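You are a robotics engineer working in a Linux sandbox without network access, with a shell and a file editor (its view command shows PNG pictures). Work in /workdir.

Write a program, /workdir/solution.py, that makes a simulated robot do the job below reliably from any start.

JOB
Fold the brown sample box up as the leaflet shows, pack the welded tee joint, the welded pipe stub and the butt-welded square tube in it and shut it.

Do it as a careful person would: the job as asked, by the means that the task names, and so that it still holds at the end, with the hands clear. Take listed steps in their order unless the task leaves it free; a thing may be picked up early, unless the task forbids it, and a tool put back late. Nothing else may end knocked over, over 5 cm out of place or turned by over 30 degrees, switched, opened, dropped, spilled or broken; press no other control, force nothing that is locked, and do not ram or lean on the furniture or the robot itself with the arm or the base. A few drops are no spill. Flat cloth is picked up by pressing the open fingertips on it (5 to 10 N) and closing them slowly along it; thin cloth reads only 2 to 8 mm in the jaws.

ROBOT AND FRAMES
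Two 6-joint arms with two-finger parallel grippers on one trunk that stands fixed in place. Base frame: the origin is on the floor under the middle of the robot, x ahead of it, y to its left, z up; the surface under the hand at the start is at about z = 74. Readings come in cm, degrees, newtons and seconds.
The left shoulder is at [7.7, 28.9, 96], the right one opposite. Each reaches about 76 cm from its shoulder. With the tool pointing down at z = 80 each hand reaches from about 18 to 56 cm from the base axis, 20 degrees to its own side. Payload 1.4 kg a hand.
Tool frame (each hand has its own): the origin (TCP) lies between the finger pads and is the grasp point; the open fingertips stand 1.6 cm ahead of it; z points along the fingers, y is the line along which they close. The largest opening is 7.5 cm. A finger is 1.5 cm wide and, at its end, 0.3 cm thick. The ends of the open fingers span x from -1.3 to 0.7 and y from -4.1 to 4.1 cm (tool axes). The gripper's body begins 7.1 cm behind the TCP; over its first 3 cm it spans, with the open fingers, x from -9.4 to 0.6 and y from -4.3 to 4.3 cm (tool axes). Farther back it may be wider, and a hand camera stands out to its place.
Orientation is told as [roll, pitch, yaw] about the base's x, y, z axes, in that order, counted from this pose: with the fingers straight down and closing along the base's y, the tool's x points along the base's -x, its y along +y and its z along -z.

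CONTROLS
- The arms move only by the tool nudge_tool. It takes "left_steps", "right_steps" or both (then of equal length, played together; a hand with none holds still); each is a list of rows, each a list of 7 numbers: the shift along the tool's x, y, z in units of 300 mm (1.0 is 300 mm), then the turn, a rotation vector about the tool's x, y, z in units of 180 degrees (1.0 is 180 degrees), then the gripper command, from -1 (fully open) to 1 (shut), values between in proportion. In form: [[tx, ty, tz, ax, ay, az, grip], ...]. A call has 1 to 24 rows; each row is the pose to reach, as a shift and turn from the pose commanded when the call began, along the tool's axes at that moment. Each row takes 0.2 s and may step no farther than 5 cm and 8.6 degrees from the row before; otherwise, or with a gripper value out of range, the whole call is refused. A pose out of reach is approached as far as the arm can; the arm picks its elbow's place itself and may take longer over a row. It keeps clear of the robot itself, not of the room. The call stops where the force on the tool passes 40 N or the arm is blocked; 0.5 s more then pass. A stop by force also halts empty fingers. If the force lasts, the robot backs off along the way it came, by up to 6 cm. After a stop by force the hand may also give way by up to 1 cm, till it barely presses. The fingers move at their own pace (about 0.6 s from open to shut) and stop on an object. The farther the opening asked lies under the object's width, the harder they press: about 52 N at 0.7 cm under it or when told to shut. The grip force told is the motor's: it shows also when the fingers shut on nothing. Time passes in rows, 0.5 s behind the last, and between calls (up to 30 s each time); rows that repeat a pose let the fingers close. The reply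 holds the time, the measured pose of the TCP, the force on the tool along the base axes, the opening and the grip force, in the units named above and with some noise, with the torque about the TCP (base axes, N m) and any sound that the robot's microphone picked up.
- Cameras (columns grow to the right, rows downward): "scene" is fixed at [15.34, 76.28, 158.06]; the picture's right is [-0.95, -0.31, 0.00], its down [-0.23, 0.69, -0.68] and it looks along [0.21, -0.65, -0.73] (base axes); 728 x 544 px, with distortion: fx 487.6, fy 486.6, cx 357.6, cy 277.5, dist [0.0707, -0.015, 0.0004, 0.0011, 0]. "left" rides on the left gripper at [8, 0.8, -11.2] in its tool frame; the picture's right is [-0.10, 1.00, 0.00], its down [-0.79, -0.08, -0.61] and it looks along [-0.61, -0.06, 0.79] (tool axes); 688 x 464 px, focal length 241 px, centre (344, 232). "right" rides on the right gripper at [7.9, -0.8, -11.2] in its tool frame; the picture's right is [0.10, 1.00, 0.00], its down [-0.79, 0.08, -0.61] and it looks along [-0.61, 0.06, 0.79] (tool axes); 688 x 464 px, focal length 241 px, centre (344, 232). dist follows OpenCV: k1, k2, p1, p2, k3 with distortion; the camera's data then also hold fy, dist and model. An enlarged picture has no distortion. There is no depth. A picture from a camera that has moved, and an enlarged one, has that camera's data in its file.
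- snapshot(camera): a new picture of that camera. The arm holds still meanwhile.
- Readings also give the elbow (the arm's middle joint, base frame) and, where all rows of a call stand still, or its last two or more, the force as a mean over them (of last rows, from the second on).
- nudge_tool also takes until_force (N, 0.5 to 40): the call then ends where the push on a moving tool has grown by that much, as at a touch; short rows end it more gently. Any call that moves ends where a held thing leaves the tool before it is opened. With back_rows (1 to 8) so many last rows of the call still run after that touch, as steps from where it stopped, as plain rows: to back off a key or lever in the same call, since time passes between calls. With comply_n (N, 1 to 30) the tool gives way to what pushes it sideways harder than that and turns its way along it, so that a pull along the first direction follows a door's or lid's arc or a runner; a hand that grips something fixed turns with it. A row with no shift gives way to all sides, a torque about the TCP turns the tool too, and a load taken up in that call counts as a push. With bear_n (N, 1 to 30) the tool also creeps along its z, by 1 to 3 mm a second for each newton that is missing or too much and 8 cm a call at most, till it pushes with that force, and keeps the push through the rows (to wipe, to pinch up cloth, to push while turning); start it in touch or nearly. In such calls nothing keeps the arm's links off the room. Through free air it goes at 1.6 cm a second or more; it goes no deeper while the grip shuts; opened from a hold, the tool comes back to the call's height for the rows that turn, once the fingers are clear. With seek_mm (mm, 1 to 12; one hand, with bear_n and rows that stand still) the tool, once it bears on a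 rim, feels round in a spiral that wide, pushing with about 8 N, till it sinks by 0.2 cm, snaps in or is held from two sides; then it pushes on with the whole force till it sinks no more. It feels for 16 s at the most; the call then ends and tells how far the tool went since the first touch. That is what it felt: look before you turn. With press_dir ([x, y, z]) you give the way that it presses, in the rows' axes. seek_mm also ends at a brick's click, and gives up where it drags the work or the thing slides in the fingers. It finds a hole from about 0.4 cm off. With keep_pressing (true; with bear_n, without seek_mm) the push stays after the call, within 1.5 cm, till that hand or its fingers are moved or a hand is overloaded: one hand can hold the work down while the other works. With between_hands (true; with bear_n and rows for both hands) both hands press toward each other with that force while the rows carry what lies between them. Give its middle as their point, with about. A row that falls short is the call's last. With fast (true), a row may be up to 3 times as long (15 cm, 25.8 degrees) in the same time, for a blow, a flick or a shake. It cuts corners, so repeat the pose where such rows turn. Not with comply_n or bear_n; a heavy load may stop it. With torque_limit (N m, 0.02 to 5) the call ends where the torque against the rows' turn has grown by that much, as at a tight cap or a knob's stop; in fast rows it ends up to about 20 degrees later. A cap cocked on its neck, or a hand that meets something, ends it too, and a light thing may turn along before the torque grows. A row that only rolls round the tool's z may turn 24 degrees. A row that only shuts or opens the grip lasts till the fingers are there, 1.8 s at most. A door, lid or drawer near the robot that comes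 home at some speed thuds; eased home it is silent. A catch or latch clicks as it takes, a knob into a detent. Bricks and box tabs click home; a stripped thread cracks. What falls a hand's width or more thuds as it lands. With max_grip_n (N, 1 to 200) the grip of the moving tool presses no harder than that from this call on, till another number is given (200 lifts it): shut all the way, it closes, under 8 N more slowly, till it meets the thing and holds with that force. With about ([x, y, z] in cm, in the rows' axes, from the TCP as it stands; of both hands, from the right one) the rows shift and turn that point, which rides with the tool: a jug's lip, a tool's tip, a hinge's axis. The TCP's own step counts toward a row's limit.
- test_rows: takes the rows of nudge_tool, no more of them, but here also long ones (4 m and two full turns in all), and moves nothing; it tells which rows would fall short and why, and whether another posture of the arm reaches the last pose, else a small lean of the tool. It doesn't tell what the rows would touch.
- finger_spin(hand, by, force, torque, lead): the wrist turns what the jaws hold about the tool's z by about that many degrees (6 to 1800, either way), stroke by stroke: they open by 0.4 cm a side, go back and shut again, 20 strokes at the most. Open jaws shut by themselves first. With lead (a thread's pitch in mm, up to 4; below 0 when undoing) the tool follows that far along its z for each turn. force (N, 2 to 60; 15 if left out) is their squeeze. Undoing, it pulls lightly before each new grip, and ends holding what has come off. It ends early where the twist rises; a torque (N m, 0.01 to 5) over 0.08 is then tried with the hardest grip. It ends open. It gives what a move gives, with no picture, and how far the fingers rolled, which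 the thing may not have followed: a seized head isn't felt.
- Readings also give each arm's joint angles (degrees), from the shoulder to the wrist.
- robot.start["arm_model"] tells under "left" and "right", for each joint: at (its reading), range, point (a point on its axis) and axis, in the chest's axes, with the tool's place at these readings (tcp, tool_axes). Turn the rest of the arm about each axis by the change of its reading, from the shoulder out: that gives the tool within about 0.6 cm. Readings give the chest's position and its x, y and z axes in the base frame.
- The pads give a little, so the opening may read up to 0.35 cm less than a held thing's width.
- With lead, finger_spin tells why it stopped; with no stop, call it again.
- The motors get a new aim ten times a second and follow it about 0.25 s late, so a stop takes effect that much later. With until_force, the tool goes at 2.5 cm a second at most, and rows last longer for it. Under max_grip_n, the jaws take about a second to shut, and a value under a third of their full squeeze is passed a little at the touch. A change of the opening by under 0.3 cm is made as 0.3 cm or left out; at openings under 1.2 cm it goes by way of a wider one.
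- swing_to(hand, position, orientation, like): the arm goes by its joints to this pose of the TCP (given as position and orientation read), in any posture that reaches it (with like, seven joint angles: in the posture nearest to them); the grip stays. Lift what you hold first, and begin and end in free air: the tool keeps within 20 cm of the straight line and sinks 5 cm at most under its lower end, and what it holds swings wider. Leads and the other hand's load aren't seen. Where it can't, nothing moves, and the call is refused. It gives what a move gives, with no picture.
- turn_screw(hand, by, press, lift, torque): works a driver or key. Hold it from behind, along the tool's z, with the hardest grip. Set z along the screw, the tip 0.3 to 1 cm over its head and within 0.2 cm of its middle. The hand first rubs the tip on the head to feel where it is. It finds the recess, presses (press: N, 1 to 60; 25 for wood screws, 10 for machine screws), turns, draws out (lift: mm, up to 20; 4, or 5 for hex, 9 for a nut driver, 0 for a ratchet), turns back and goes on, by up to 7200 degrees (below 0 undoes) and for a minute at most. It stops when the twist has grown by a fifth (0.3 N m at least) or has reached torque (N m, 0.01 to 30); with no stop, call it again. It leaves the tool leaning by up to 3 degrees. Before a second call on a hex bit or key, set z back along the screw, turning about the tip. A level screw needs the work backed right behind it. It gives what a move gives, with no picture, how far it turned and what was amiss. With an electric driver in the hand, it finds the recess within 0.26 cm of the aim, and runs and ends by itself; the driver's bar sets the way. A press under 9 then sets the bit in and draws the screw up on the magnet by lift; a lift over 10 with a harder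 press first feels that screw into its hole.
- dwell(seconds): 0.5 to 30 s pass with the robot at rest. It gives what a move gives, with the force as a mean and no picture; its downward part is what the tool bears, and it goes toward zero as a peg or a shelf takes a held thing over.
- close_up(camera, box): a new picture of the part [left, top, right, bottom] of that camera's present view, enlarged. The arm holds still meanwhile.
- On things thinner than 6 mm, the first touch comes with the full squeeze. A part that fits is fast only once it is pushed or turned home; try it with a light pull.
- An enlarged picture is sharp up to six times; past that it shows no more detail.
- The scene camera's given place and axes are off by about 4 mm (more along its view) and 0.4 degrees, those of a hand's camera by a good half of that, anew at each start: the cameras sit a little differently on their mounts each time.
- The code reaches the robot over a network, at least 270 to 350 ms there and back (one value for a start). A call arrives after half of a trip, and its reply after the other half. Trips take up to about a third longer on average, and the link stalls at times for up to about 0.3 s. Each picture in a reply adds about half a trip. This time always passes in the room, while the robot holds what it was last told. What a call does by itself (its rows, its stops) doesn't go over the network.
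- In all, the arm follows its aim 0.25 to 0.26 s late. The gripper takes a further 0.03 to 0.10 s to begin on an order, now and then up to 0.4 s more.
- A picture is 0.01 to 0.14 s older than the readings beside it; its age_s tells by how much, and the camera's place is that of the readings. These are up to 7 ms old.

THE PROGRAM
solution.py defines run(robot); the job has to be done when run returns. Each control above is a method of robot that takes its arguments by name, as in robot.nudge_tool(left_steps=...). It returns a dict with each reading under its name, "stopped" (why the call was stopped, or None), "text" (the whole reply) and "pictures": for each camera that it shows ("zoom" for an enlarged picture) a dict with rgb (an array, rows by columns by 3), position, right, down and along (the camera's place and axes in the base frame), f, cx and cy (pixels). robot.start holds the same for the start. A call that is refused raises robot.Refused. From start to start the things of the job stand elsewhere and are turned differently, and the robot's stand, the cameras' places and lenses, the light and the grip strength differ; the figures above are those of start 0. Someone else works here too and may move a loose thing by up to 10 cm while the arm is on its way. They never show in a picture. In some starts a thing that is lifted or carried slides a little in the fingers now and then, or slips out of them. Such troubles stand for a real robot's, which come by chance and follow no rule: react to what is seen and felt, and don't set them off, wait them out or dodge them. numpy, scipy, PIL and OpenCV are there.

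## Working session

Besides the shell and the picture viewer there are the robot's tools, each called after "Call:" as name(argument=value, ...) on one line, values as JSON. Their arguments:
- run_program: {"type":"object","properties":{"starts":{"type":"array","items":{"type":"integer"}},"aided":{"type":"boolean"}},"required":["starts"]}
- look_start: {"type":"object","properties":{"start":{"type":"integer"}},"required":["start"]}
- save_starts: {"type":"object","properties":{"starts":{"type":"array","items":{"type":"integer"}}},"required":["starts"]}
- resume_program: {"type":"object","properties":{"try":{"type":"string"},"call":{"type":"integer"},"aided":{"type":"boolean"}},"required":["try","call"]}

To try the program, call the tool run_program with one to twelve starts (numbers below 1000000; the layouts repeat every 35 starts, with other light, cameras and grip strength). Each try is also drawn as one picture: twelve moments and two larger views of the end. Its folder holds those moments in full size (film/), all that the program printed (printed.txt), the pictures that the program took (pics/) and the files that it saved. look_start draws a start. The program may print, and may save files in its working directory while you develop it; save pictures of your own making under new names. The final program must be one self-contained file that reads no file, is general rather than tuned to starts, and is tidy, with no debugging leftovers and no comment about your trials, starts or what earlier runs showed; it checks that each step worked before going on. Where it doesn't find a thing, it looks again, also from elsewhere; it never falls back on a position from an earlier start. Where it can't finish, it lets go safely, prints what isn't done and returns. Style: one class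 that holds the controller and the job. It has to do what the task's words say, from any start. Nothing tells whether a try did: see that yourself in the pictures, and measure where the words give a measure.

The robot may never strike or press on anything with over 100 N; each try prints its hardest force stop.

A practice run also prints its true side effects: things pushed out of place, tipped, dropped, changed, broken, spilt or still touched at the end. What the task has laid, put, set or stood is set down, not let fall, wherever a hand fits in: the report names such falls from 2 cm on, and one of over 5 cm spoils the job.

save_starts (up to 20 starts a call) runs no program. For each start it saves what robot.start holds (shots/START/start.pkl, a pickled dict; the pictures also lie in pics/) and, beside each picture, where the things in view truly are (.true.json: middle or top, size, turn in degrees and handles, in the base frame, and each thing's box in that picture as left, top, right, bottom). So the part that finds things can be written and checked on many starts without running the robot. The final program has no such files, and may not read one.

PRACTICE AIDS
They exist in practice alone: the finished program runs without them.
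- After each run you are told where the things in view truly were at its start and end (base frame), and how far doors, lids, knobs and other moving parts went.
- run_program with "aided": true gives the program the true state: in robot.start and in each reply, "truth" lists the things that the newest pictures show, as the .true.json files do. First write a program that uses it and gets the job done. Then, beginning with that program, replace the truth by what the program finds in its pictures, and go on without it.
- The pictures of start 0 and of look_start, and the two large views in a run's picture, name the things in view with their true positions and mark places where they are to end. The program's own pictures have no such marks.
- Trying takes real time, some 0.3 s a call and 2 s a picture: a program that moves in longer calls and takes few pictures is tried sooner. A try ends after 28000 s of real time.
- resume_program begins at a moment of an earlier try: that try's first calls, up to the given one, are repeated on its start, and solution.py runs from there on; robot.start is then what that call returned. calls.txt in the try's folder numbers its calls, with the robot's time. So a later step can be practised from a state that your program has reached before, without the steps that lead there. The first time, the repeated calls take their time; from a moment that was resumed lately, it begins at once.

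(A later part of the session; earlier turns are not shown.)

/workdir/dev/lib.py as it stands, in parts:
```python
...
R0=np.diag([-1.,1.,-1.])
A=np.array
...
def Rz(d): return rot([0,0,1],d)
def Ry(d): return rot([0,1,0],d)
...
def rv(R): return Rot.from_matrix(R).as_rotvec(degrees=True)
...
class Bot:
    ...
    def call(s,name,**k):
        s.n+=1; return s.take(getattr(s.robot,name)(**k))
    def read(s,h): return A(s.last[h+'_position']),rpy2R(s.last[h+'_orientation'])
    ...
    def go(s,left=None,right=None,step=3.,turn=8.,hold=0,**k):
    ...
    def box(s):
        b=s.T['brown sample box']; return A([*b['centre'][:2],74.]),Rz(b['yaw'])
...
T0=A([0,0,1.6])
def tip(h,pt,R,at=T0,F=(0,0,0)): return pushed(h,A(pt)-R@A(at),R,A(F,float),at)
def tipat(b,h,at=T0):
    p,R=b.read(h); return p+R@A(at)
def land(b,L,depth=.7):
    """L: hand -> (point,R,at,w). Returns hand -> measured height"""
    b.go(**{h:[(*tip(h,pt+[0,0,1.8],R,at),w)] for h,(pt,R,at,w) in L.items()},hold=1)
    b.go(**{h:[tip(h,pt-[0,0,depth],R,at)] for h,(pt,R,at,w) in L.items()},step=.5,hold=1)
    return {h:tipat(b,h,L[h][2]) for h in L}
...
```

Call:
run_program(starts=[15], aided=true)

```text
start 15: the program crashed; ended at 71 s after 27 calls; force stops 0; side effects: none; picture: runs/026_start15/film.png
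truly, at the start (base frame, cm): brown sample box middle [40.2, 6.5, 74.1], turned -11.0 degrees; welded tee joint middle [39.1, -28.0, 75.3], turned 118.0 degrees; brown sample box inside top [40.2, 6.7, 74.3], turned -11.0 degrees; welded pipe stub middle [62.6, -14.6, 75.3], turned 179.0 degrees; butt-welded square tube middle [51.8, -19.0, 75.2], turned -27.0 degrees; brown sample box left side middle [27.6, 9.0, 74.1], turned to 0.0 degrees (shut 90.0, open 0.0); brown sample box left front ear middle [25.5, -2.0, 74.1], turned to -0.0 degrees (shut 90.0, open 0.0); brown sample box left back ear middle [29.8, 20.1, 74.1], turned to 0.0 degrees (shut 90.0, open 0.0); brown sample box front wall middle [38.0, -4.6, 74.1], turned to -0.0 degrees (shut 90.0, open 0.0); brown sample box back wall middle [42.4, 17.6, 74.1], turned to -0.0 degrees (shut 90.0, open 0.0); brown sample box wall top middle [37.4, -7.5, 74.1], turned to -0.0 degrees (shut 90.0, open 0.0); brown sample box inner wall middle [36.8, -10.4, 74.1], turned to -0.0 degrees (shut 90.0, open 0.0); brown sample box right side middle [52.8, 4.0, 74.1], turned to 0.0 degrees (shut 90.0, open 0.0); brown sample box left lid wing middle [33.0, 30.9, 74.1], turned to 0.0 degrees (shut 90.0, open 0.0); brown sample box right front ear middle [50.6, -7.0, 74.1], turned to -0.0 degrees (shut 90.0, open 0.0); brown sample box right back ear middle [55.0, 15.1, 74.1], turned to 0.0 degrees (shut 90.0, open 0.0)
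truly, at the end (base frame, cm): brown sample box middle [27.8, 8.7, 74.1], turned -7.0 degrees; welded tee joint middle [39.1, -28.0, 75.3], turned 118.0 degrees; brown sample box inside top [27.8, 8.8, 74.3], turned -7.0 degrees; welded pipe stub middle [62.6, -14.6, 75.3], turned 179.0 degrees; butt-welded square tube middle [51.8, -19.0, 75.2], turned -27.0 degrees; brown sample box left side middle [15.1, 10.3, 74.2], turned to 0.1 degrees (shut 90.0, open 0.0); brown sample box left back ear middle [16.5, 21.4, 74.2], turned to 0.2 degrees (shut 90.0, open 0.0); brown sample box back wall middle [29.2, 19.9, 74.1], turned to 0.0 degrees (shut 90.0, open 0.0); brown sample box left front ear middle [13.7, -0.9, 74.2], turned to 0.0 degrees (shut 90.0, open 0.0); brown sample box front wall middle [26.4, -2.6, 74.2], turned to 0.0 degrees (shut 90.0, open 0.0); brown sample box wall top middle [26.0, -5.5, 74.2], turned to -0.0 degrees (shut 90.0, open 0.0); brown sample box right side middle [40.5, 7.1, 74.3], turned to 2.6 degrees (shut 90.0, open 0.0); brown sample box lid middle [30.6, 30.6, 74.1], turned to -0.0 degrees (shut 90.0, open 0.0); brown sample box left lid wing middle [18.9, 32.4, 74.1], turned to -0.0 degrees (shut 90.0, open 0.0); brown sample box right back ear middle [41.9, 18.2, 74.3], turned to 0.4 degrees (shut 90.0, open 0.0); brown sample box inner wall middle [25.7, -8.4, 74.2], turned to -0.0 degrees (shut 90.0, open 0.0)
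truly, parts that move: brown sample box left side turns from 90 (shut) to 0 (open) degrees: 0 at the start, 0 to 0.1 on the way, 0.1 at the end; brown sample box left front ear turns from 90 (shut) to 0 (open) degrees: -0 at the start, -0 to -0 on the way, 0 at the end; brown sample box left back ear turns from 90 (shut) to 0 (open) degrees: 0 at the start, 0 to 0.2 on the way, 0.2 at the end; brown sample box front wall turns from 90 (shut) to 0 (open) degrees: -0 at the start, -0 to 0.2 on the way, 0 at the end; brown sample box back wall turns from 90 (shut) to 0 (open) degrees: -0 at the start, -0 to 0.2 on the way, 0 at the end; brown sample box wall top turns from 90 (shut) to 0 (open) degrees: -0 at the start, -0 to -0 on the way, -0 at the end; brown sample box inner wall turns from 90 (shut) to 0 (open) degrees: -0 at the start, -0 to -0 on the way, -0 at the end; brown sample box right side turns from 90 (shut) to 0 (open) degrees: 0 at the start, 0 to 3.1 on the way, 2.6 at the end
8 lift1 w 6.4->4.0 3.1 [40.8, 6.4, 74.1] -11.0
10 rest 3.1 [40.8, 6.4, 74.1] -11.0
WARN call 14 gap 32.2 margin 0 plat 31.8
14 grab lap 0.4 w 0.00 2.8 [39.4, 6.7, 74.1] -11.0
15 over 2.8 [39.4, 6.7, 74.1] -11.0
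19 rest 2.8 [39.4, 6.7, 74.1] -11.0
21 on edge 2.8 [39.4, 6.7, 74.1] -11.0
22 press 95 2.5 [30.1, 8.3, 74.2] -7.0
23 press 128 2.6 [28.6, 8.6, 74.1] -7.0
24 flat z 74.03 2.5 [27.8, 8.7, 74.1] -7.0
25 rest 2.6 [27.8, 8.7, 74.1] -7.0
WARN call 27 gap 29.8 margin 27 plat -1.2
STOPPED 27 stopped in row 13 (left hand): the arm was blocked (arm near the robot
NOTE 27 left hand out of reach, approached as far as the arm can: row 12 (row 12: the arm would meet the robot's body; short by 2.0 cm and 1.0 degrees)
Traceback (most recent call last):
  File "solution.py", line 10, in run
    f,th,log=side(s); lift1(b,h,f,32,lean,N=20,G=13,log=log)
                      ~~~~~^^^^^^^^^^^^^^^^^^^^^^^^^^^^^^^^^
  File "/workdir/dev/prim.py", line 17, in lift1
    b.go(**{h:[(*tip(h,I+Z*9,Rf(-2.3),at(7.5)),7.5)]})
    ~~~~^^^^^^^^^^^^^^^^^^^^^^^^^^^^^^^^^^^^^^^^^^^^^^
  File "/workdir/dev/lib.py", line 94, in go
    if 'until_force' not in k: raise RuntimeError('stopped')
                               ^^^^^^^^^^^^^^^^^^^^^^^^^^^^^
RuntimeError: stopped
```

```bash
cd /workdir; cat > solution.py <<'E'
import sys; sys.path.insert(0,'/workdir/dev')
from prim import *
def run(robot):
    b=Bot(robot); b.scene=robot.start['pictures']['scene']; h='left'
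    b.go(right=[([30,-30,95],R0)])
    o,Q=b.box()
    for nm,P,N in (('card',o+Q@[0,8,.3],20),('card',o+Q@[0,8,.3],10),('table',o+Q@[0,40,0],20)):
        R=Q@Rz(-90)@R0
        b.go(left=[(*tip(h,P+Z*8,R),7.5)],max_grip_n=200)
        z=land(b,{h:(P,R,T0,7.5)})[h]
        if N==20:
          for a in (0,-9,-6,-3,0,3,6,9,0):
            b.go(left=[tip(h,z,Q@Ry(a)@Rz(-90)@R0,T0,-N*Z)],step=1,hold=2)
            print(nm,a,'tilt %.2f z %.2f'%(rv(Q.T@b.read(h)[1]@R.T@Q)[1],tipat(b,h)[2]),end='; ')
        else: b.go(left=[tip(h,z,R,T0,-N*Z)],step=1,hold=2)
        print(A(b.last['left_force']))
        for G in (3,5,7,9,11,13,16,20):
            b.go(left=[(None,None,4)],hold=4,max_grip_n=G); w=b.last['left_gripper_width']; print(G,w,b.last['left_gripper_force'],end='; ')
            if w<5: break
        print()
        if nm=='card' and N==10: b.call('close_up',camera='left',box=[250,150,440,290])
        b.go(left=[tip(h,z,R),tip(h,z+Z*8,R)],step=2)
    b.go(left=[(None,None,1.5)],hold=4,max_grip_n=200); b.call('close_up',camera='left',box=[284,170,404,260])
E
python dev/dry.py 15 | grep WARN
```

```text
table 0 tilt 8.35 z 67.81; WARN call 27 gap 53.6 margin 1 plat 20.6
table -9 tilt 3.86 z 67.67; WARN call 28 gap 53.7 margin 1 plat 21.4
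```

Call:
run_program(starts=[15], aided=true)

```text
start 15: the program ran to its end; ended at 102 s after 48 calls; force stops 0; side effects: none; picture: runs/027_start15/film.png
truly, at the start (base frame, cm): brown sample box middle [40.2, 6.5, 74.1], turned -11.0 degrees; welded tee joint middle [39.1, -28.0, 75.3], turned 118.0 degrees; brown sample box inside top [40.2, 6.7, 74.3], turned -11.0 degrees; welded pipe stub middle [62.6, -14.6, 75.3], turned 179.0 degrees; butt-welded square tube middle [51.8, -19.0, 75.2], turned -27.0 degrees; brown sample box left side middle [27.6, 9.0, 74.1], turned to 0.0 degrees (shut 90.0, open 0.0); brown sample box left front ear middle [25.5, -2.0, 74.1], turned to -0.0 degrees (shut 90.0, open 0.0); brown sample box left back ear middle [29.8, 20.1, 74.1], turned to 0.0 degrees (shut 90.0, open 0.0); brown sample box front wall middle [38.0, -4.6, 74.1], turned to -0.0 degrees (shut 90.0, open 0.0); brown sample box back wall middle [42.4, 17.6, 74.1], turned to -0.0 degrees (shut 90.0, open 0.0); brown sample box wall top middle [37.4, -7.5, 74.1], turned to -0.0 degrees (shut 90.0, open 0.0); brown sample box inner wall middle [36.8, -10.4, 74.1], turned to -0.0 degrees (shut 90.0, open 0.0); brown sample box right side middle [52.8, 4.0, 74.1], turned to 0.0 degrees (shut 90.0, open 0.0); brown sample box left lid wing middle [33.0, 30.9, 74.1], turned to 0.0 degrees (shut 90.0, open 0.0); brown sample box right front ear middle [50.6, -7.0, 74.1], turned to -0.0 degrees (shut 90.0, open 0.0); brown sample box right back ear middle [55.0, 15.1, 74.1], turned to 0.0 degrees (shut 90.0, open 0.0)
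truly, at the end (base frame, cm): brown sample box middle [40.1, 6.5, 74.1], turned -11.0 degrees; welded tee joint middle [39.1, -28.0, 75.3], turned 118.0 degrees; brown sample box inside top [40.1, 6.7, 74.3], turned -11.0 degrees; welded pipe stub middle [62.6, -14.6, 75.3], turned 179.0 degrees; butt-welded square tube middle [51.8, -19.0, 75.2], turned -27.0 degrees; brown sample box lid flap middle [46.4, 38.3, 74.1], turned to 0.0 degrees (shut 90.0, open 0.0); brown sample box lid middle [44.4, 28.2, 74.2], turned to -0.0 degrees (shut 90.0, open 0.0); brown sample box right lid wing middle [56.0, 26.2, 74.2], turned to 0.0 degrees (shut 90.0, open 0.0); brown sample box left lid wing middle [32.9, 30.8, 74.2], turned to 0.0 degrees (shut 90.0, open 0.0); brown sample box inner wall middle [36.7, -10.4, 74.2], turned to -0.0 degrees (shut 90.0, open 0.0); brown sample box back wall middle [42.3, 17.6, 74.2], turned to 0.0 degrees (shut 90.0, open 0.0); brown sample box wall top middle [37.3, -7.6, 74.2], turned to 0.0 degrees (shut 90.0, open 0.0); brown sample box right back ear middle [54.8, 15.0, 74.2], turned to 0.1 degrees (shut 90.0, open 0.0); brown sample box left back ear middle [29.7, 20.0, 74.2], turned to 0.1 degrees (shut 90.0, open 0.0); brown sample box front wall middle [37.9, -4.6, 74.2], turned to 0.0 degrees (shut 90.0, open 0.0); brown sample box left front ear middle [25.3, -2.0, 74.2], turned to -0.0 degrees (shut 90.0, open 0.0)
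truly, parts that move: brown sample box left side turns from 90 (shut) to 0 (open) degrees: 0 at the start, 0 to 0.1 on the way, 0.1 at the end; brown sample box left front ear turns from 90 (shut) to 0 (open) degrees: -0 at the start, -0 to -0 on the way, -0 at the end; brown sample box left back ear turns from 90 (shut) to 0 (open) degrees: 0 at the start, 0 to 0.1 on the way, 0.1 at the end; brown sample box front wall turns from 90 (shut) to 0 (open) degrees: -0 at the start, -0 to -0 on the way, 0 at the end; brown sample box back wall turns from 90 (shut) to 0 (open) degrees: -0 at the start, -0 to 0.1 on the way, 0 at the end; brown sample box wall top turns from 90 (shut) to 0 (open) degrees: -0 at the start, -0 to -0 on the way, 0 at the end; brown sample box inner wall turns from 90 (shut) to 0 (open) degrees: -0 at the start, -0 to -0 on the way, -0 at the end; brown sample box right side turns from 90 (shut) to 0 (open) degrees: 0 at the start, 0 to 0.1 on the way, 0.1 at the end
card 0 tilt 0.20 z 73.99; card -9 tilt -7.20 z 74.42; card -6 tilt -5.40 z 74.37; card -3 tilt -2.70 z 74.21; card 0 tilt 0.30 z 74.02; card 3 tilt 2.80 z 74.17; card 6 tilt 5.50 z 74.34; card 9 tilt 8.50 z 74.54; card 0 tilt 0.40 z 74.02; [-0.9  1.  18.7]
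3 7.22 2.3; 5 6.55 5.2; 7 6.55 4.0; 9 5.51 5.7; 11 4.07 6.2; 
[-1.   0.4  9.7]
3 6.81 1.9; 5 4.92 2.2; 
table 0 tilt 0.20 z 73.66; WARN call 32 gap 53.6 margin 1 plat 20.5
table -9 tilt -6.40 z 73.95; WARN call 33 gap 53.6 margin 1 plat 21.3
table -6 tilt -4.80 z 73.94; WARN call 34 gap 53.6 margin 1 plat 22.1
table -3 tilt -1.80 z 73.78; table 0 tilt 0.30 z 73.68; table 3 tilt 2.60 z 73.81; table 6 tilt 5.29 z 74.01; table 9 tilt 8.09 z 74.17; table 0 tilt 0.29 z 73.66; [-1.4 -0.5 18.6]
3 6.96 4.2; 5 6.96 3.9; 7 6.62 4.6; 9 6.1 5.6; 11 5.22 6.5; 13 4.03 3.4;
```

```bash
cd /workdir; ls; ls dev; ls runs | tail -5
```

```text
dev
pics
runs
shots
solution.py
start0
summ.py
__pycache__
cam.py
dry.py
geom.py
gview.py
kin.py
lib.py
poses.pkl
prim.py
top.py
023_start15
024_start15
025_start15
026_start15
027_start15
```

```bash
cd /workdir; cat dev/lib.py; cat dev/prim.py; cat solution.py; cat dev/dry.py
```

```text
import numpy as np, pickle, cv2
from scipy.spatial.transform import Rotation as Rot
np.set_printoptions(precision=2,suppress=True,linewidth=200)
R0=np.diag([-1.,1.,-1.])
A=np.array
def rpy2R(o): return Rot.from_euler('xyz',o,degrees=True).as_matrix()@R0
def R2rpy(R): return Rot.from_matrix(R@R0).as_euler('xyz',degrees=True)
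def rot(axis,deg):
    a=np.asarray(axis,float); return Rot.from_rotvec(a/np.linalg.norm(a)*np.radians(deg)).as_matrix()
def Rz(d): return rot([0,0,1],d)
def Ry(d): return rot([0,1,0],d)
def Rx(d): return rot([1,0,0],d)
def rv(R): return Rot.from_matrix(R).as_rotvec(degrees=True)
def unit(v): v=A(v,float); return v/np.linalg.norm(v)
def frame(z,x):
    z=unit(z); x=A(x,float); x=unit(x-(x@z)*z); return np.stack([x,np.cross(z,x),z],1)
LIM=A([[-148,173],[-88,118],[2,175],[-88,88],[2,178],[-118,118]],float)
FORE=np.hypot(24.5,6); BEND=np.degrees(np.arctan2(6,24.5))
def ik(hand,p,R):
    s=1 if hand=='left' else -1
    W=A(p)-4.4*R[:,0]-16.63*R[:,2]-[6,30*s,96]
    az=np.degrees(np.arctan2(W[1],W[0])); r=np.hypot(W[0],W[1])-2
    T=Rz(-az)@R; z=T[:,2]
    pitch=np.degrees(np.arctan2(z[0],-z[2]))   # 0 down, + outward
    side=np.degrees(np.arcsin(np.clip(z[1],-1,1)))
    a=r-7.4*np.sin(np.radians(pitch)); b=W[2]+7.4*np.cos(np.radians(pitch))
    d=np.hypot(a,b); c=(d*d-26.4**2-FORE**2)/(2*26.4*FORE)
    e=np.degrees(np.arccos(np.clip(c,-1,1)))
    q2=np.degrees(np.arctan2(a,b)-np.arctan2(FORE*np.sin(np.radians(e)),26.4+FORE*np.cos(np.radians(e))))
    q3=e+BEND; q4=180-pitch-q2-q3
    M=(Ry(-pitch)@Rx(side)).T@T@R0
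    roll=np.degrees(np.arctan2(M[1,0],M[0,0]))
    q=A([-s*az,q2,q3,q4,90+s*side,s*roll])
    return q,26.4+FORE-d
def margin(hand,p,R):
    q,slack=ik(hand,p,R)
    return min((q-LIM[:,0]).min(),(LIM[:,1]-q).min(),slack*8)
def project(pic,P):
    P=np.asarray(P,float); d=P-np.asarray(pic['position'])
    z=d@pic['along']; x=d@pic['right']/z; y=d@pic['down']/z
    if 'dist' in pic:
        k1,k2,p1,p2,k3=pic['dist']; r2=x*x+y*y; g=1+k1*r2+k2*r2*r2+k3*r2**3
        x,y=x*g+2*p1*x*y+p2*(r2+2*x*x), y*g+p1*(r2+2*y*y)+2*p2*x*y
    return np.stack([pic['f']*x+pic['cx'],pic.get('fy',pic['f'])*y+pic['cy']],-1)
HANDS=('left','right')
class Bot:
    def __init__(s,robot):
        s.robot=robot; s.last=robot.start; s.cmd={}; s.grip={}; s.T={}; s.n=0; s.log=[]
        s.take(robot.start)
        for h in HANDS:
            s.cmd[h]=s.read(h); s.grip[h]=s.last[h+'_gripper_width']
    def take(s,r):
        if 'left_position' in r: s.last=r
        for t in r.get('truth') or []: s.T[t['name'].replace('brown sample box ','')]=t
        if r.get('stopped'): print('STOPPED',s.n,r['stopped'][:70])
        for l in r.get('text','').split('\n'):
            if l and not l.startswith(('t:','left_','right_','chest','left joints','right joints','taken')) and 'its own' not in l and not l.startswith('stop'): print('NOTE',s.n,l[:300])
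        return r
    def call(s,name,**k):
        s.n+=1; return s.take(getattr(s.robot,name)(**k))
    def read(s,h): return A(s.last[h+'_position']),rpy2R(s.last[h+'_orientation'])
    def swing(s,h,p,R):
        s.call('swing_to',hand=h,position=[float(x) for x in p],orientation=[float(x) for x in R2rpy(R)]); s.cmd[h]=(A(p,float),R)
    def rows(s,h,way,step,turn):
        out=[]; p0,Ra=s.cmd[h]; g0=s.grip[h]
        for w in way:
            p=A(w[0],float) if w[0] is not None else p0; R=w[1] if len(w)>1 and w[1] is not None else Ra; g=w[2] if len(w)>2 else g0
            v=rv(Ra.T@R); n=max(1,int(np.ceil(max(np.linalg.norm(p-p0)/step,np.linalg.norm(v)/turn)-1e-6)))
            for i in range(1,n+1):
                out.append((p0+(p-p0)*i/n,Ra@Rot.from_rotvec(v*i/n,degrees=True).as_matrix(),g0+(g-g0)*i/n))
            p0,Ra,g0=p,R,g
        return out
    def go(s,left=None,right=None,step=3.,turn=8.,hold=0,**k):
        P={h:s.rows(h,w,step,turn) for h,w in (('left',left),('right',right)) if w}
        n=max(len(v) for v in P.values())+hold
        for h in P: P[h]+= [P[h][-1]]*(n-len(P[h]))
        cur={h:[(*s.cmd[h],s.grip[h])]*n for h in HANDS}; cur.update(P)
        g=min(gap(balls('left',*l),balls('right',*r)) for l,r in zip(cur['left'],cur['right']))
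        m=min(margin(h,p,R) for h in P for p,R,_ in P[h])
        pl=min(platform_gap(balls(h,*x)) for h in P for x in P[h])
        if g<0.5 or m<1 or pl<1: print(f'WARN call {s.n+1} gap {g:.1f} margin {m:.0f} plat {pl:.1f}')
        for i in range(0,n,24):
            kw={}
            for h in P:
                p0,Ra=s.cmd[h]
                kw[h+'_steps']=[[*map(float,Ra.T@(p-p0)/30),*map(float,rv(Ra.T@R)/180),float(np.clip(1-g/3.75,-1,1))] for p,R,g in P[h][i:i+24]]
                p,R,g=P[h][i:i+24][-1]; s.cmd[h]=(p,R); s.grip[h]=g
            r=s.call('nudge_tool',**kw,**k); s.log.append((dict(s.cmd),r,s.n,dict(s.grip))); pickle.dump(s.log,open('log.pkl','wb'))
            if r['stopped'] or 'out of reach' in r['text']:
                for h in P: s.cmd[h]=s.read(h)
                if 'held thing left' in (r['stopped'] or ''):
                    j=i+int(r['stopped'].split('row ')[1].split()[0])-1
                    return s.go(**{h:P[h][j:] for h in P},step=max(step,3),turn=max(turn,8),**k)
                if 'until_force' not in k: raise RuntimeError('stopped')
                break
        return r
    def force(s,h,at=(0,0,1.6)):
        p,R=s.read(h); q,_=ik(h,p,R); qc,_=ik(h,*s.cmd[h]); _,_,ax,pt=fk(h,q)
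        J=np.cross(ax,(p+R@A(at)-pt)/100); w=A([.5,.4,.4,2,3,3])
        return np.linalg.lstsq(J*w[:,None],KP*np.radians(qc-q)*w,rcond=None)[0]
    def err(s,h):
        p,R=s.read(h); return p-s.cmd[h][0],rv(R@s.cmd[h][1].T)
    def st(s,tag,h):
        print(f'[{s.n}]',tag,h[0],'read',A(s.last[h+'_position']),'err',*s.err(h),'F',A(s.last[h+'_force']),'w',s.last[h+'_gripper_width'])
    def snap(s,c): return s.call('snapshot',camera=c)['pictures'][c]
    def zoom(s,p,half,c='scene'):
        pic=s.scene
        x,y=project(pic,p); w=half*pic['f']/np.linalg.norm(A(p)-pic['position'])
        return s.call('close_up',camera=c,box=[int(max(0,x-w*1.34)),int(max(0,y-w)),int(min(728,x+w*1.34)),int(min(544,y+w))])['pictures']['zoom']
    def box(s):
        b=s.T['brown sample box']; return A([*b['centre'][:2],74.]),Rz(b['yaw'])
    def angles(s,*names):
        b=s.T['brown sample box']
        return ' '.join(f"{n}={t['now']:.0f}" for n,t in s.T.items() if 'now' in t and (abs(t['now'])>=1 or n in names))+f" | box {b['centre']} yaw {b['yaw']} tilt {b['tilt']}"
    def save(s,fn='state.pkl'): pickle.dump((s.cmd,s.grip,s.T,s.scene),open(fn,'wb'))
    def resume(s,run,call):
        L=pickle.load(open(f'/workdir/runs/{run}/log.pkl','rb')); L=[l for l in L if l[2]<=call]; s.log=L
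        s.cmd,s.grip,s.n=dict(L[-1][0]),dict(L[-1][3]),call
        for l in L:
            for t in l[1].get('truth') or []: s.T[t['name'].replace('brown sample box ','')]=t
        s.scene=pickle.load(open(f"/workdir/shots/{run.split('start')[1].split('_')[0]}/start.pkl",'rb'))['pictures']['scene']
    def load(s,fn):
        import glob
        s.cmd,s.grip,T,s.scene=pickle.load(open(glob.glob('/workdir/runs/'+fn)[0],'rb')); s.T={**T,**s.T}

def hand_balls(w):
    B=[]
    for s in (-1,1):
        for z,xs,r in ((1.0,(-.3,),.5),(-.2,(-1.2,0),.6),(-1.6,(-2.3,-1.2,-.1),.75),(-3.1,(-3.4,-1.8,-.2),.9),(-4.7,(-4.7,-2.5,-.3),1.05),(-6.3,(-8.3,-6.3,-4.3,-2.3,-.3),1.2)):
            B+=[(x,s*(w/2+(1.6-z)*.12),z,r) for x in xs]
    B+=[(x,y,-8.6,1.5) for x in (-8,-4.4,-.8) for y in (-3,0,3)]
    B+=[(-4.4,0,z,3.3) for z in (-11,-14,-17)]+[(-8.8,0,-11,2)]
    B+=[(x,0,-12,.9) for x in (0,2,4,6)]+[(8.6,0,-12,2.4)]
    return A(B)
def balls(h,p,R,w):
    B=hand_balls(w); C=B[:,:3]@R.T+p
    s=1 if h=='left' else -1; q,_=ik(h,p,R); Z=Rz(-s*q[0]); S=A([6,30*s,96.])+Z@[2,0,0]
    E=S+Z@Ry(q[1])@[0,0,26.4]; J=E+Z@Ry(q[1]+q[2]-90)@[24.5,0,6]; L=Z@Ry(q[1]+q[2]+q[3]-180)
    arm=[(*(S+(E-S)*t),4.5) for t in (.3,.55,.8,1)]+[(*(E+(J-E)*t),4.) for t in (.2,.4,.6,.8,1)]+[(*(J+L@[6,0,-7.4]),3.6),(*(J+L@[4,0,-3]),3.4)]
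    return np.vstack([np.c_[C,B[:,3]],arm])
def gap(a,b): return (np.linalg.norm(a[:,None,:3]-b[None,:,:3],axis=2)-a[:,None,3]-b[None,:,3]).min()
def platform_gap(B):
    B=B[:-11]; d=np.maximum(0,np.maximum(A([-15,-43,86.])-B[:,:3],B[:,:3]-A([15,43,92.]))); return (np.linalg.norm(d,axis=1)-B[:,3]).min()
def check(tag,L=None,R=None):
    o=tag
    Bs={}
    for h,a in (('left',L),('right',R)):
        if a is None: continue
        Bs[h]=balls(h,*a); q,sl=ik(h,a[0],a[1])
        o+=f' {h[0]}: q{q.round(0)} m={margin(h,a[0],a[1]):.0f} low={(Bs[h][2:,2]-Bs[h][2:,3])[np.r_[0:15,17:len(Bs[h])-2]].min()-74:.1f} plat={platform_gap(Bs[h]):.1f}'
    if len(Bs)==2: o+=f' gap={gap(*Bs.values()):.1f}'
    print(o)

KP=A([80,80,80,10,10,10.])
def fk(hand,q):
    s=1 if hand=='left' else -1
    Z=Rz(-s*q[0]); O=A([6,30*s,96.]); S=O+Z@[2,0,0]
    E=S+Z@Ry(q[1])@[0,0,26.4]; J=E+Z@Ry(q[1]+q[2]-90)@[24.5,0,6]; L=Z@Ry(q[1]+q[2]+q[3]-180)
    W=J+L@[0,0,-7.4]; R=L@Rx(s*(q[4]-90))@Rz(s*q[5])@R0; p=W+4.4*R[:,0]+16.63*R[:,2]
    ax=A([[0,0,-s],Z[:,1],Z[:,1],Z[:,1],s*L[:,0],-s*R[:,2]]); pt=A([O,S,E,J,W,W])
    return p,R,ax,pt
def pushed(hand,p,R,F,at=(0,0,1.6)):
    q,_=ik(hand,p,R); _,_,ax,pt=fk(hand,q)
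    tau=np.cross(ax,(p+R@A(at)-pt)/100)@A(F,float)
    return fk(hand,q+np.degrees(tau/KP))[:2]

T0=A([0,0,1.6])
def tip(h,pt,R,at=T0,F=(0,0,0)): return pushed(h,A(pt)-R@A(at),R,A(F,float),at)
def tipat(b,h,at=T0):
    p,R=b.read(h); return p+R@A(at)
def land(b,L,depth=.7):
    """L: hand -> (point,R,at,w). Returns hand -> measured height"""
    b.go(**{h:[(*tip(h,pt+[0,0,1.8],R,at),w)] for h,(pt,R,at,w) in L.items()},hold=1)
    b.go(**{h:[tip(h,pt-[0,0,depth],R,at)] for h,(pt,R,at,w) in L.items()},step=.5,hold=1)
    return {h:tipat(b,h,L[h][2]) for h in L}
def drag(b,goal,yaw,spots,Rs,N=3.5):
    o,Q=b.box()
    b.go(**{h:[(*tip(h,o+Q@[*spots[h],9],Rs[h]),0)] for h in spots})
    z=land(b,{h:(o+Q@[*spots[h],.3],Rs[h],T0,0) for h in spots})
    for it in range(4):
        o,Q=b.box(); G=A([*goal,74.]); ya=(yaw-rv(Q)[2]+180)%360-180
        print('drag',o,rv(Q)[2].round(1),[tipat(b,h) for h in spots])
        if np.linalg.norm(G-o)<.5 and abs(ya)<1.5: break
        W={}
        for h in spots:
            a=tipat(b,h); loc=a-o; pts=[o+(G-o)*t+Rz(ya*t)@loc for t in np.linspace(0,1,21)]
            d=unit((pts[-1]-pts[0])*[1,1,0])
            W[h]=[tip(h,x,Rs[h],T0,d*.5*N-[0,0,N]) for x in pts]
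        b.go(**W,step=4.9,hold=1)
    b.go(**{h:[tip(h,tipat(b,h),Rs[h]),tip(h,tipat(b,h)+[0,0,8],Rs[h])] for h in spots})

def wrench(b,h,about):
    """force (N) and moment (Nm, about point) that the hand puts on the world, from joint lag"""
    p,R=b.read(h); q,_=ik(h,p,R); qc,_=ik(h,*b.cmd[h]); _,_,ax,pt=fk(h,q)
    J=np.c_[np.cross(ax,(A(about)-pt)/100),ax]; w=np.linalg.solve(J,KP*np.radians(qc-q)); return w[:3],w[3:]
from lib import *
Z=A([0,0,1.])
class Flap:
    """hinge point H (mid-plane), outward direction n when flat, length L; cam = side of the camera along the hinge"""
    def __init__(s,H,n,L,cam): s.H,s.n,s.L,s.cam=A(H,float),A(n,float),L,A(cam,float)
    def d(s,th): return s.n*np.cos(np.radians(th))+Z*np.sin(np.radians(th))
    def R(s,th,lean=0):
        z=-s.d(th); l=np.radians(lean)
        return frame(z*np.cos(l)-s.cam*np.sin(l),s.cam)
    def pad(s,th,w,outer=True):
        sg=np.sign(s.R(th)[:,1]@s.d(th-90))
        return A([0,sg*w/2*(1 if outer else -1),1.6])
def rest(th): return .6*(th-12)
def lift1(b,h,f,roll=30,lean=12,N=20,G=14,log=None):
    I=f.H-f.n*(6.8-f.L)+Z*.15; at=lambda w:f.pad(90,w,False)+[.6 if lean>0 else -.6,0,0]
    Rf=lambda a:f.R(90+a,lean)
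    b.go(**{h:[(*tip(h,I+Z*9,Rf(-2.3),at(7.5)),7.5)]})
    z=land(b,{h:(I,Rf(-2.3),at(7.5),7.5)})[h]
    b.go(**{h:[tip(h,z,Rf(-2.3),at(7.5),-N*Z)]},step=.7,hold=1)
    b.go(**{h:[(None,None,5.5)]},hold=7,max_grip_n=G)
    w=b.last[h+'_gripper_width']; z=tipat(b,h,at(w))
    b.go(**{h:[(*tip(h,z,Rf(a),at(w),-N*Z*np.interp(a,[12,40],[1,.6])),4.) for a in np.linspace(0,roll,8)]},turn=2,hold=1)
    if log: log('lift1 w %.1f->%.1f'%(w,b.last[h+'_gripper_width']))
    b.go(**{h:[(*tip(h,z,Rf(roll*.5),at(7.5),-2*Z),7.5),tip(h,z+Z*8,Rf(0),at(7.5))]},max_grip_n=200)
def pinch(b,h,f,th0,tht,lean=0,lap=2.5,w0=5.,log=None):
    """grip the flap standing at th0 with the tool along d(tht); returns grip depth"""
    E=f.H+f.L*f.d(th0); R=f.R(tht,lean); d=f.d(tht); out=f.d(tht-90)
    lap=min(lap,(E[2]-74.5-.7*abs(out[2]))/d[2])
    p=E-lap*d+.7*out
    b.go(**{h:[(*tip(h,p+Z*7+out,R,f.pad(tht,w0)),w0),tip(h,p+2.5*d,R,f.pad(tht,w0))]})
    b.go(**{h:[tip(h,p,R,f.pad(tht,w0))]},step=.7,hold=1)
    W=[]
    for w in np.r_[np.linspace(w0,2,4)[1:],np.linspace(2,0,9)[1:]]:
        th=max(th0,tht-np.degrees(np.arctan2(w,lap)))
        W.append((*tip(h,f.H+f.L*f.d(th)-lap*d,R,f.pad(tht,w)),w))
    b.go(**{h:W},hold=3)
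    if log: log('pinch lap %.1f w %.2f'%(lap,b.last[h+'_gripper_width']))
    return lap
def turn(b,h,f,lap,ths,lean=0,lift=0,**k):
    b.go(**{h:[tip(h,f.H+(f.L-lap)*f.d(t)+Z*lift,f.R(t,lean)) for t in ths]},turn=5,hold=1,**k)
def release(b,h,w=3,up=7):
    p,R=b.read(h); b.go(**{h:[(p,R,w)]},hold=2); b.go(**{h:[(p-R[:,2]*up*.6,R),(p-R[:,2]*up*.6+Z*up*.6,R)]})
def span(a,b,st=8): return np.linspace(a,b,int(abs(b-a)/st)+2)[1:]
def stroke(b,h,f,d,roll,wend,lean=12,N=18,N1=14,G=14,first=False,log=None):
    I=f.H-f.n*d+Z*.15; at=lambda w:f.pad(90,w,False)+[.6 if lean>0 else -.6,0,0]
    Rf=lambda a:f.R(90+a,lean); a0=-2.3 if first else 0
    if first: b.go(**{h:[(*tip(h,I+Z*9,Rf(a0),at(7.5)),7.5)]})
    z=land(b,{h:(I,Rf(a0),at(7.5),7.5)})[h]
    b.go(**{h:[tip(h,z,Rf(a0),at(7.5),-N*Z)]},step=1,hold=1)
    b.go(**{h:[(None,None,wend)]},hold=6,max_grip_n=G)
    w=b.last[h+'_gripper_width']; z=tipat(b,h,at(w)); w0=w
    for a1,a2 in ((0,roll/2),(roll/2,roll)):
        b.go(**{h:[(*tip(h,z,Rf(a),at(w),-Z*np.interp(a,[12,roll],[N,N1])),wend) for a in np.linspace(a1,a2,4)[1:]]},turn=2.5,hold=1,max_grip_n=G)
        w=b.last[h+'_gripper_width']
    b.go(**{h:[(*tip(h,z,Rf(roll),at(w),-Z*N1),wend)]},hold=3,max_grip_n=G); w=b.last[h+'_gripper_width']
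    if log: log('d %.1f w %.1f->%.2f in %.1f roll %.0f F %s'%(d,w0,w,-(tipat(b,h,at(w))-f.H)@f.n,np.degrees(np.arcsin(b.read(h)[1][:,2]@f.n/np.cos(np.radians(lean)))),A(b.last[h+'_force'])))
    b.go(**{h:[(*tip(h,z,Rf(roll*.6),at(7.5),-5*Z),7.5),tip(h,z,Rf(0),at(7.5),-4*Z),tip(h,z+Z*1.8,Rf(0),at(7.5))]},step=1.5,turn=5)
    if log: log('rest')
def grab(b,h,f,th0,lean=12,bias=4,log=None):
    R=f.R(90,lean); k=[.6 if lean>0 else -.6,0,0]; at=lambda w:f.pad(90,w)+k
    lap=min(3.,f.L*np.sin(np.radians(th0))+.15); w0=min(7.5,f.L*np.cos(np.radians(th0))+2.2)
    E=f.H+f.L*f.d(th0); p=E-lap*Z+f.n*.9
    b.go(**{h:[(*tip(h,p+Z*8,R,at(w0)),w0)]})
    if lap<3:
        z=land(b,{h:(p,f.R(87,lean),at(w0),w0)})[h]; dz=Z*(z-p)[2]
    else: b.go(**{h:[tip(h,p,R,at(w0))]},step=1); dz=0*Z
    W=[]
    for w in np.r_[np.linspace(w0,2.4,5)[1:],np.linspace(2.4,0,9)[1:]]:
        th=max(th0,np.degrees(np.arctan2(lap,w)))
        W.append((*tip(h,f.H+f.L*f.d(th)-lap*Z+dz,R,at(w),-bias*Z*min(1,w)),w))
    b.go(**{h:W},hold=3,max_grip_n=200)
    if log: log('grab lap %.1f w %.2f'%(lap,b.last[h+'_gripper_width']))
    return lap
def press(b,h,f,th0,th1,lean=12,N=9,log=None):
    R=f.R(115,lean); sg=np.sign(f.pad(90,1)[1]); k=.6 if lean>0 else -.6
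    face=A([k,-sg*.68,.1]); end=A([k,-sg*.3,1.6]); E=lambda t:f.H+f.L*f.d(t)+.15*f.d(t-90)
    b.go(**{h:[(*tip(h,E(th0)+Z*5+f.n,R,face),0),tip(h,E(th0)+Z*1+f.n*.5,R,face)]})
    F=lambda t:-N*f.d(t)*np.interp(t,[100,128],[1,.3])+f.d(t+90)*4.5*np.interp(t,[th0,th0+45],[0,1])
    b.go(**{h:[tip(h,E(th0),R,face,F(th0))]},step=.5,hold=1)
    if log: log('on edge')
    for a1,a2 in ((th0,95),(95,128)):
        b.go(**{h:[tip(h,E(t),R,face,F(t)) for t in span(a1,a2,5)]},step=.7,hold=1)
        if log: log('press %d'%a2)
    r=f.L-1.55; T=lambda t:f.H+r*f.d(t)+.15*f.d(t-90)
    b.go(**{h:[tip(h,T(t),R,end,f.d(t+90)*6.5) for t in span(128,th1,5)]},step=.7,hold=3)
    if log: log('flat z %.2f'%(tipat(b,h,end)[2]))
    b.go(**{h:[tip(h,T(t),R,end) for t in span(th1,100,12)]+[tip(h,T(90)+f.n*1.5+Z,R,end),tip(h,T(90)+f.n*1.5+Z*6,R,end)]},step=1.2)
import sys; sys.path.insert(0,'/workdir/dev')
from prim import *
def run(robot):
    b=Bot(robot); b.scene=robot.start['pictures']['scene']; h='left'
    b.go(right=[([30,-30,95],R0)])
    o,Q=b.box()
    for nm,P,N in (('card',o+Q@[0,8,.3],20),('card',o+Q@[0,8,.3],10),('table',o+Q@[0,40,0],20)):
        R=Q@Rz(-90)@R0
        b.go(left=[(*tip(h,P+Z*8,R),7.5)],max_grip_n=200)
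        z=land(b,{h:(P,R,T0,7.5)})[h]
        if N==20:
          for a in (0,-9,-6,-3,0,3,6,9,0):
            b.go(left=[tip(h,z,Q@Ry(a)@Rz(-90)@R0,T0,-N*Z)],step=1,hold=2)
            print(nm,a,'tilt %.2f z %.2f'%(rv(Q.T@b.read(h)[1]@R.T@Q)[1],tipat(b,h)[2]),end='; ')
        else: b.go(left=[tip(h,z,R,T0,-N*Z)],step=1,hold=2)
        print(A(b.last['left_force']))
        for G in (3,5,7,9,11,13,16,20):
            b.go(left=[(None,None,4)],hold=4,max_grip_n=G); w=b.last['left_gripper_width']; print(G,w,b.last['left_gripper_force'],end='; ')
            if w<5: break
        print()
        if nm=='card' and N==10: b.call('close_up',camera='left',box=[250,150,440,290])
        b.go(left=[tip(h,z,R),tip(h,z+Z*8,R)],step=2)
    b.go(left=[(None,None,1.5)],hold=4,max_grip_n=200); b.call('close_up',camera='left',box=[284,170,404,260])
"""Kinematic dry run of solution.py: python3 dev/dry.py START"""
import sys,json,os,runpy; sys.path.insert(0,'/workdir/dev')
from lib import *
import lib
class Mock:
    class Refused(Exception): pass
    def __init__(s,n):
        s.start=pickle.load(open(f'/workdir/shots/{n%35}/start.pkl','rb')); T={}
        for c in ['scene','left','right']:
            for t in json.load(open(f'/workdir/shots/{n%35}/pics/000_{c}.true.json'))['things']: T[t['name']]=t
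        s.start['truth']=list(T.values()); s.r=dict(s.start); s.r['text']=''
        s.c={h:(A(s.start[h+'_position']),rpy2R(s.start[h+'_orientation'])) for h in HANDS}
        old=Bot.resume
        def resume(b,*a):
            old(b,*a); s.c=dict(b.cmd); s.r['truth']=[]; b.last=b.log[-1][1]
            for k,v in b.last.items():
                if k.startswith(HANDS): s.r[k]=v
        Bot.resume=resume
    def nudge_tool(s,**k):
        for h in HANDS:
            if h+'_steps' in k:
                r=A(k[h+'_steps'][-1]); p,R=s.c[h]; s.c[h]=(p+R@r[:3]*30,R@Rot.from_rotvec(r[3:6]*180,degrees=True).as_matrix())
                s.r[h+'_gripper_width']=3.75*(1-r[6])
            s.r[h+'_position']=list(s.c[h][0]); s.r[h+'_orientation']=list(R2rpy(s.c[h][1]))
        return dict(s.r)
    def snapshot(s,camera): return dict(s.r)
    def close_up(s,camera,box): return {**s.r,'pictures':{'zoom':s.r['pictures'][camera]}}
    def dwell(s,seconds): return dict(s.r)
os.makedirs('/tmp/dry',exist_ok=True); os.chdir('/tmp/dry')
runpy.run_path('/workdir/solution.py')['run'](Mock(int(sys.argv[1])))
```

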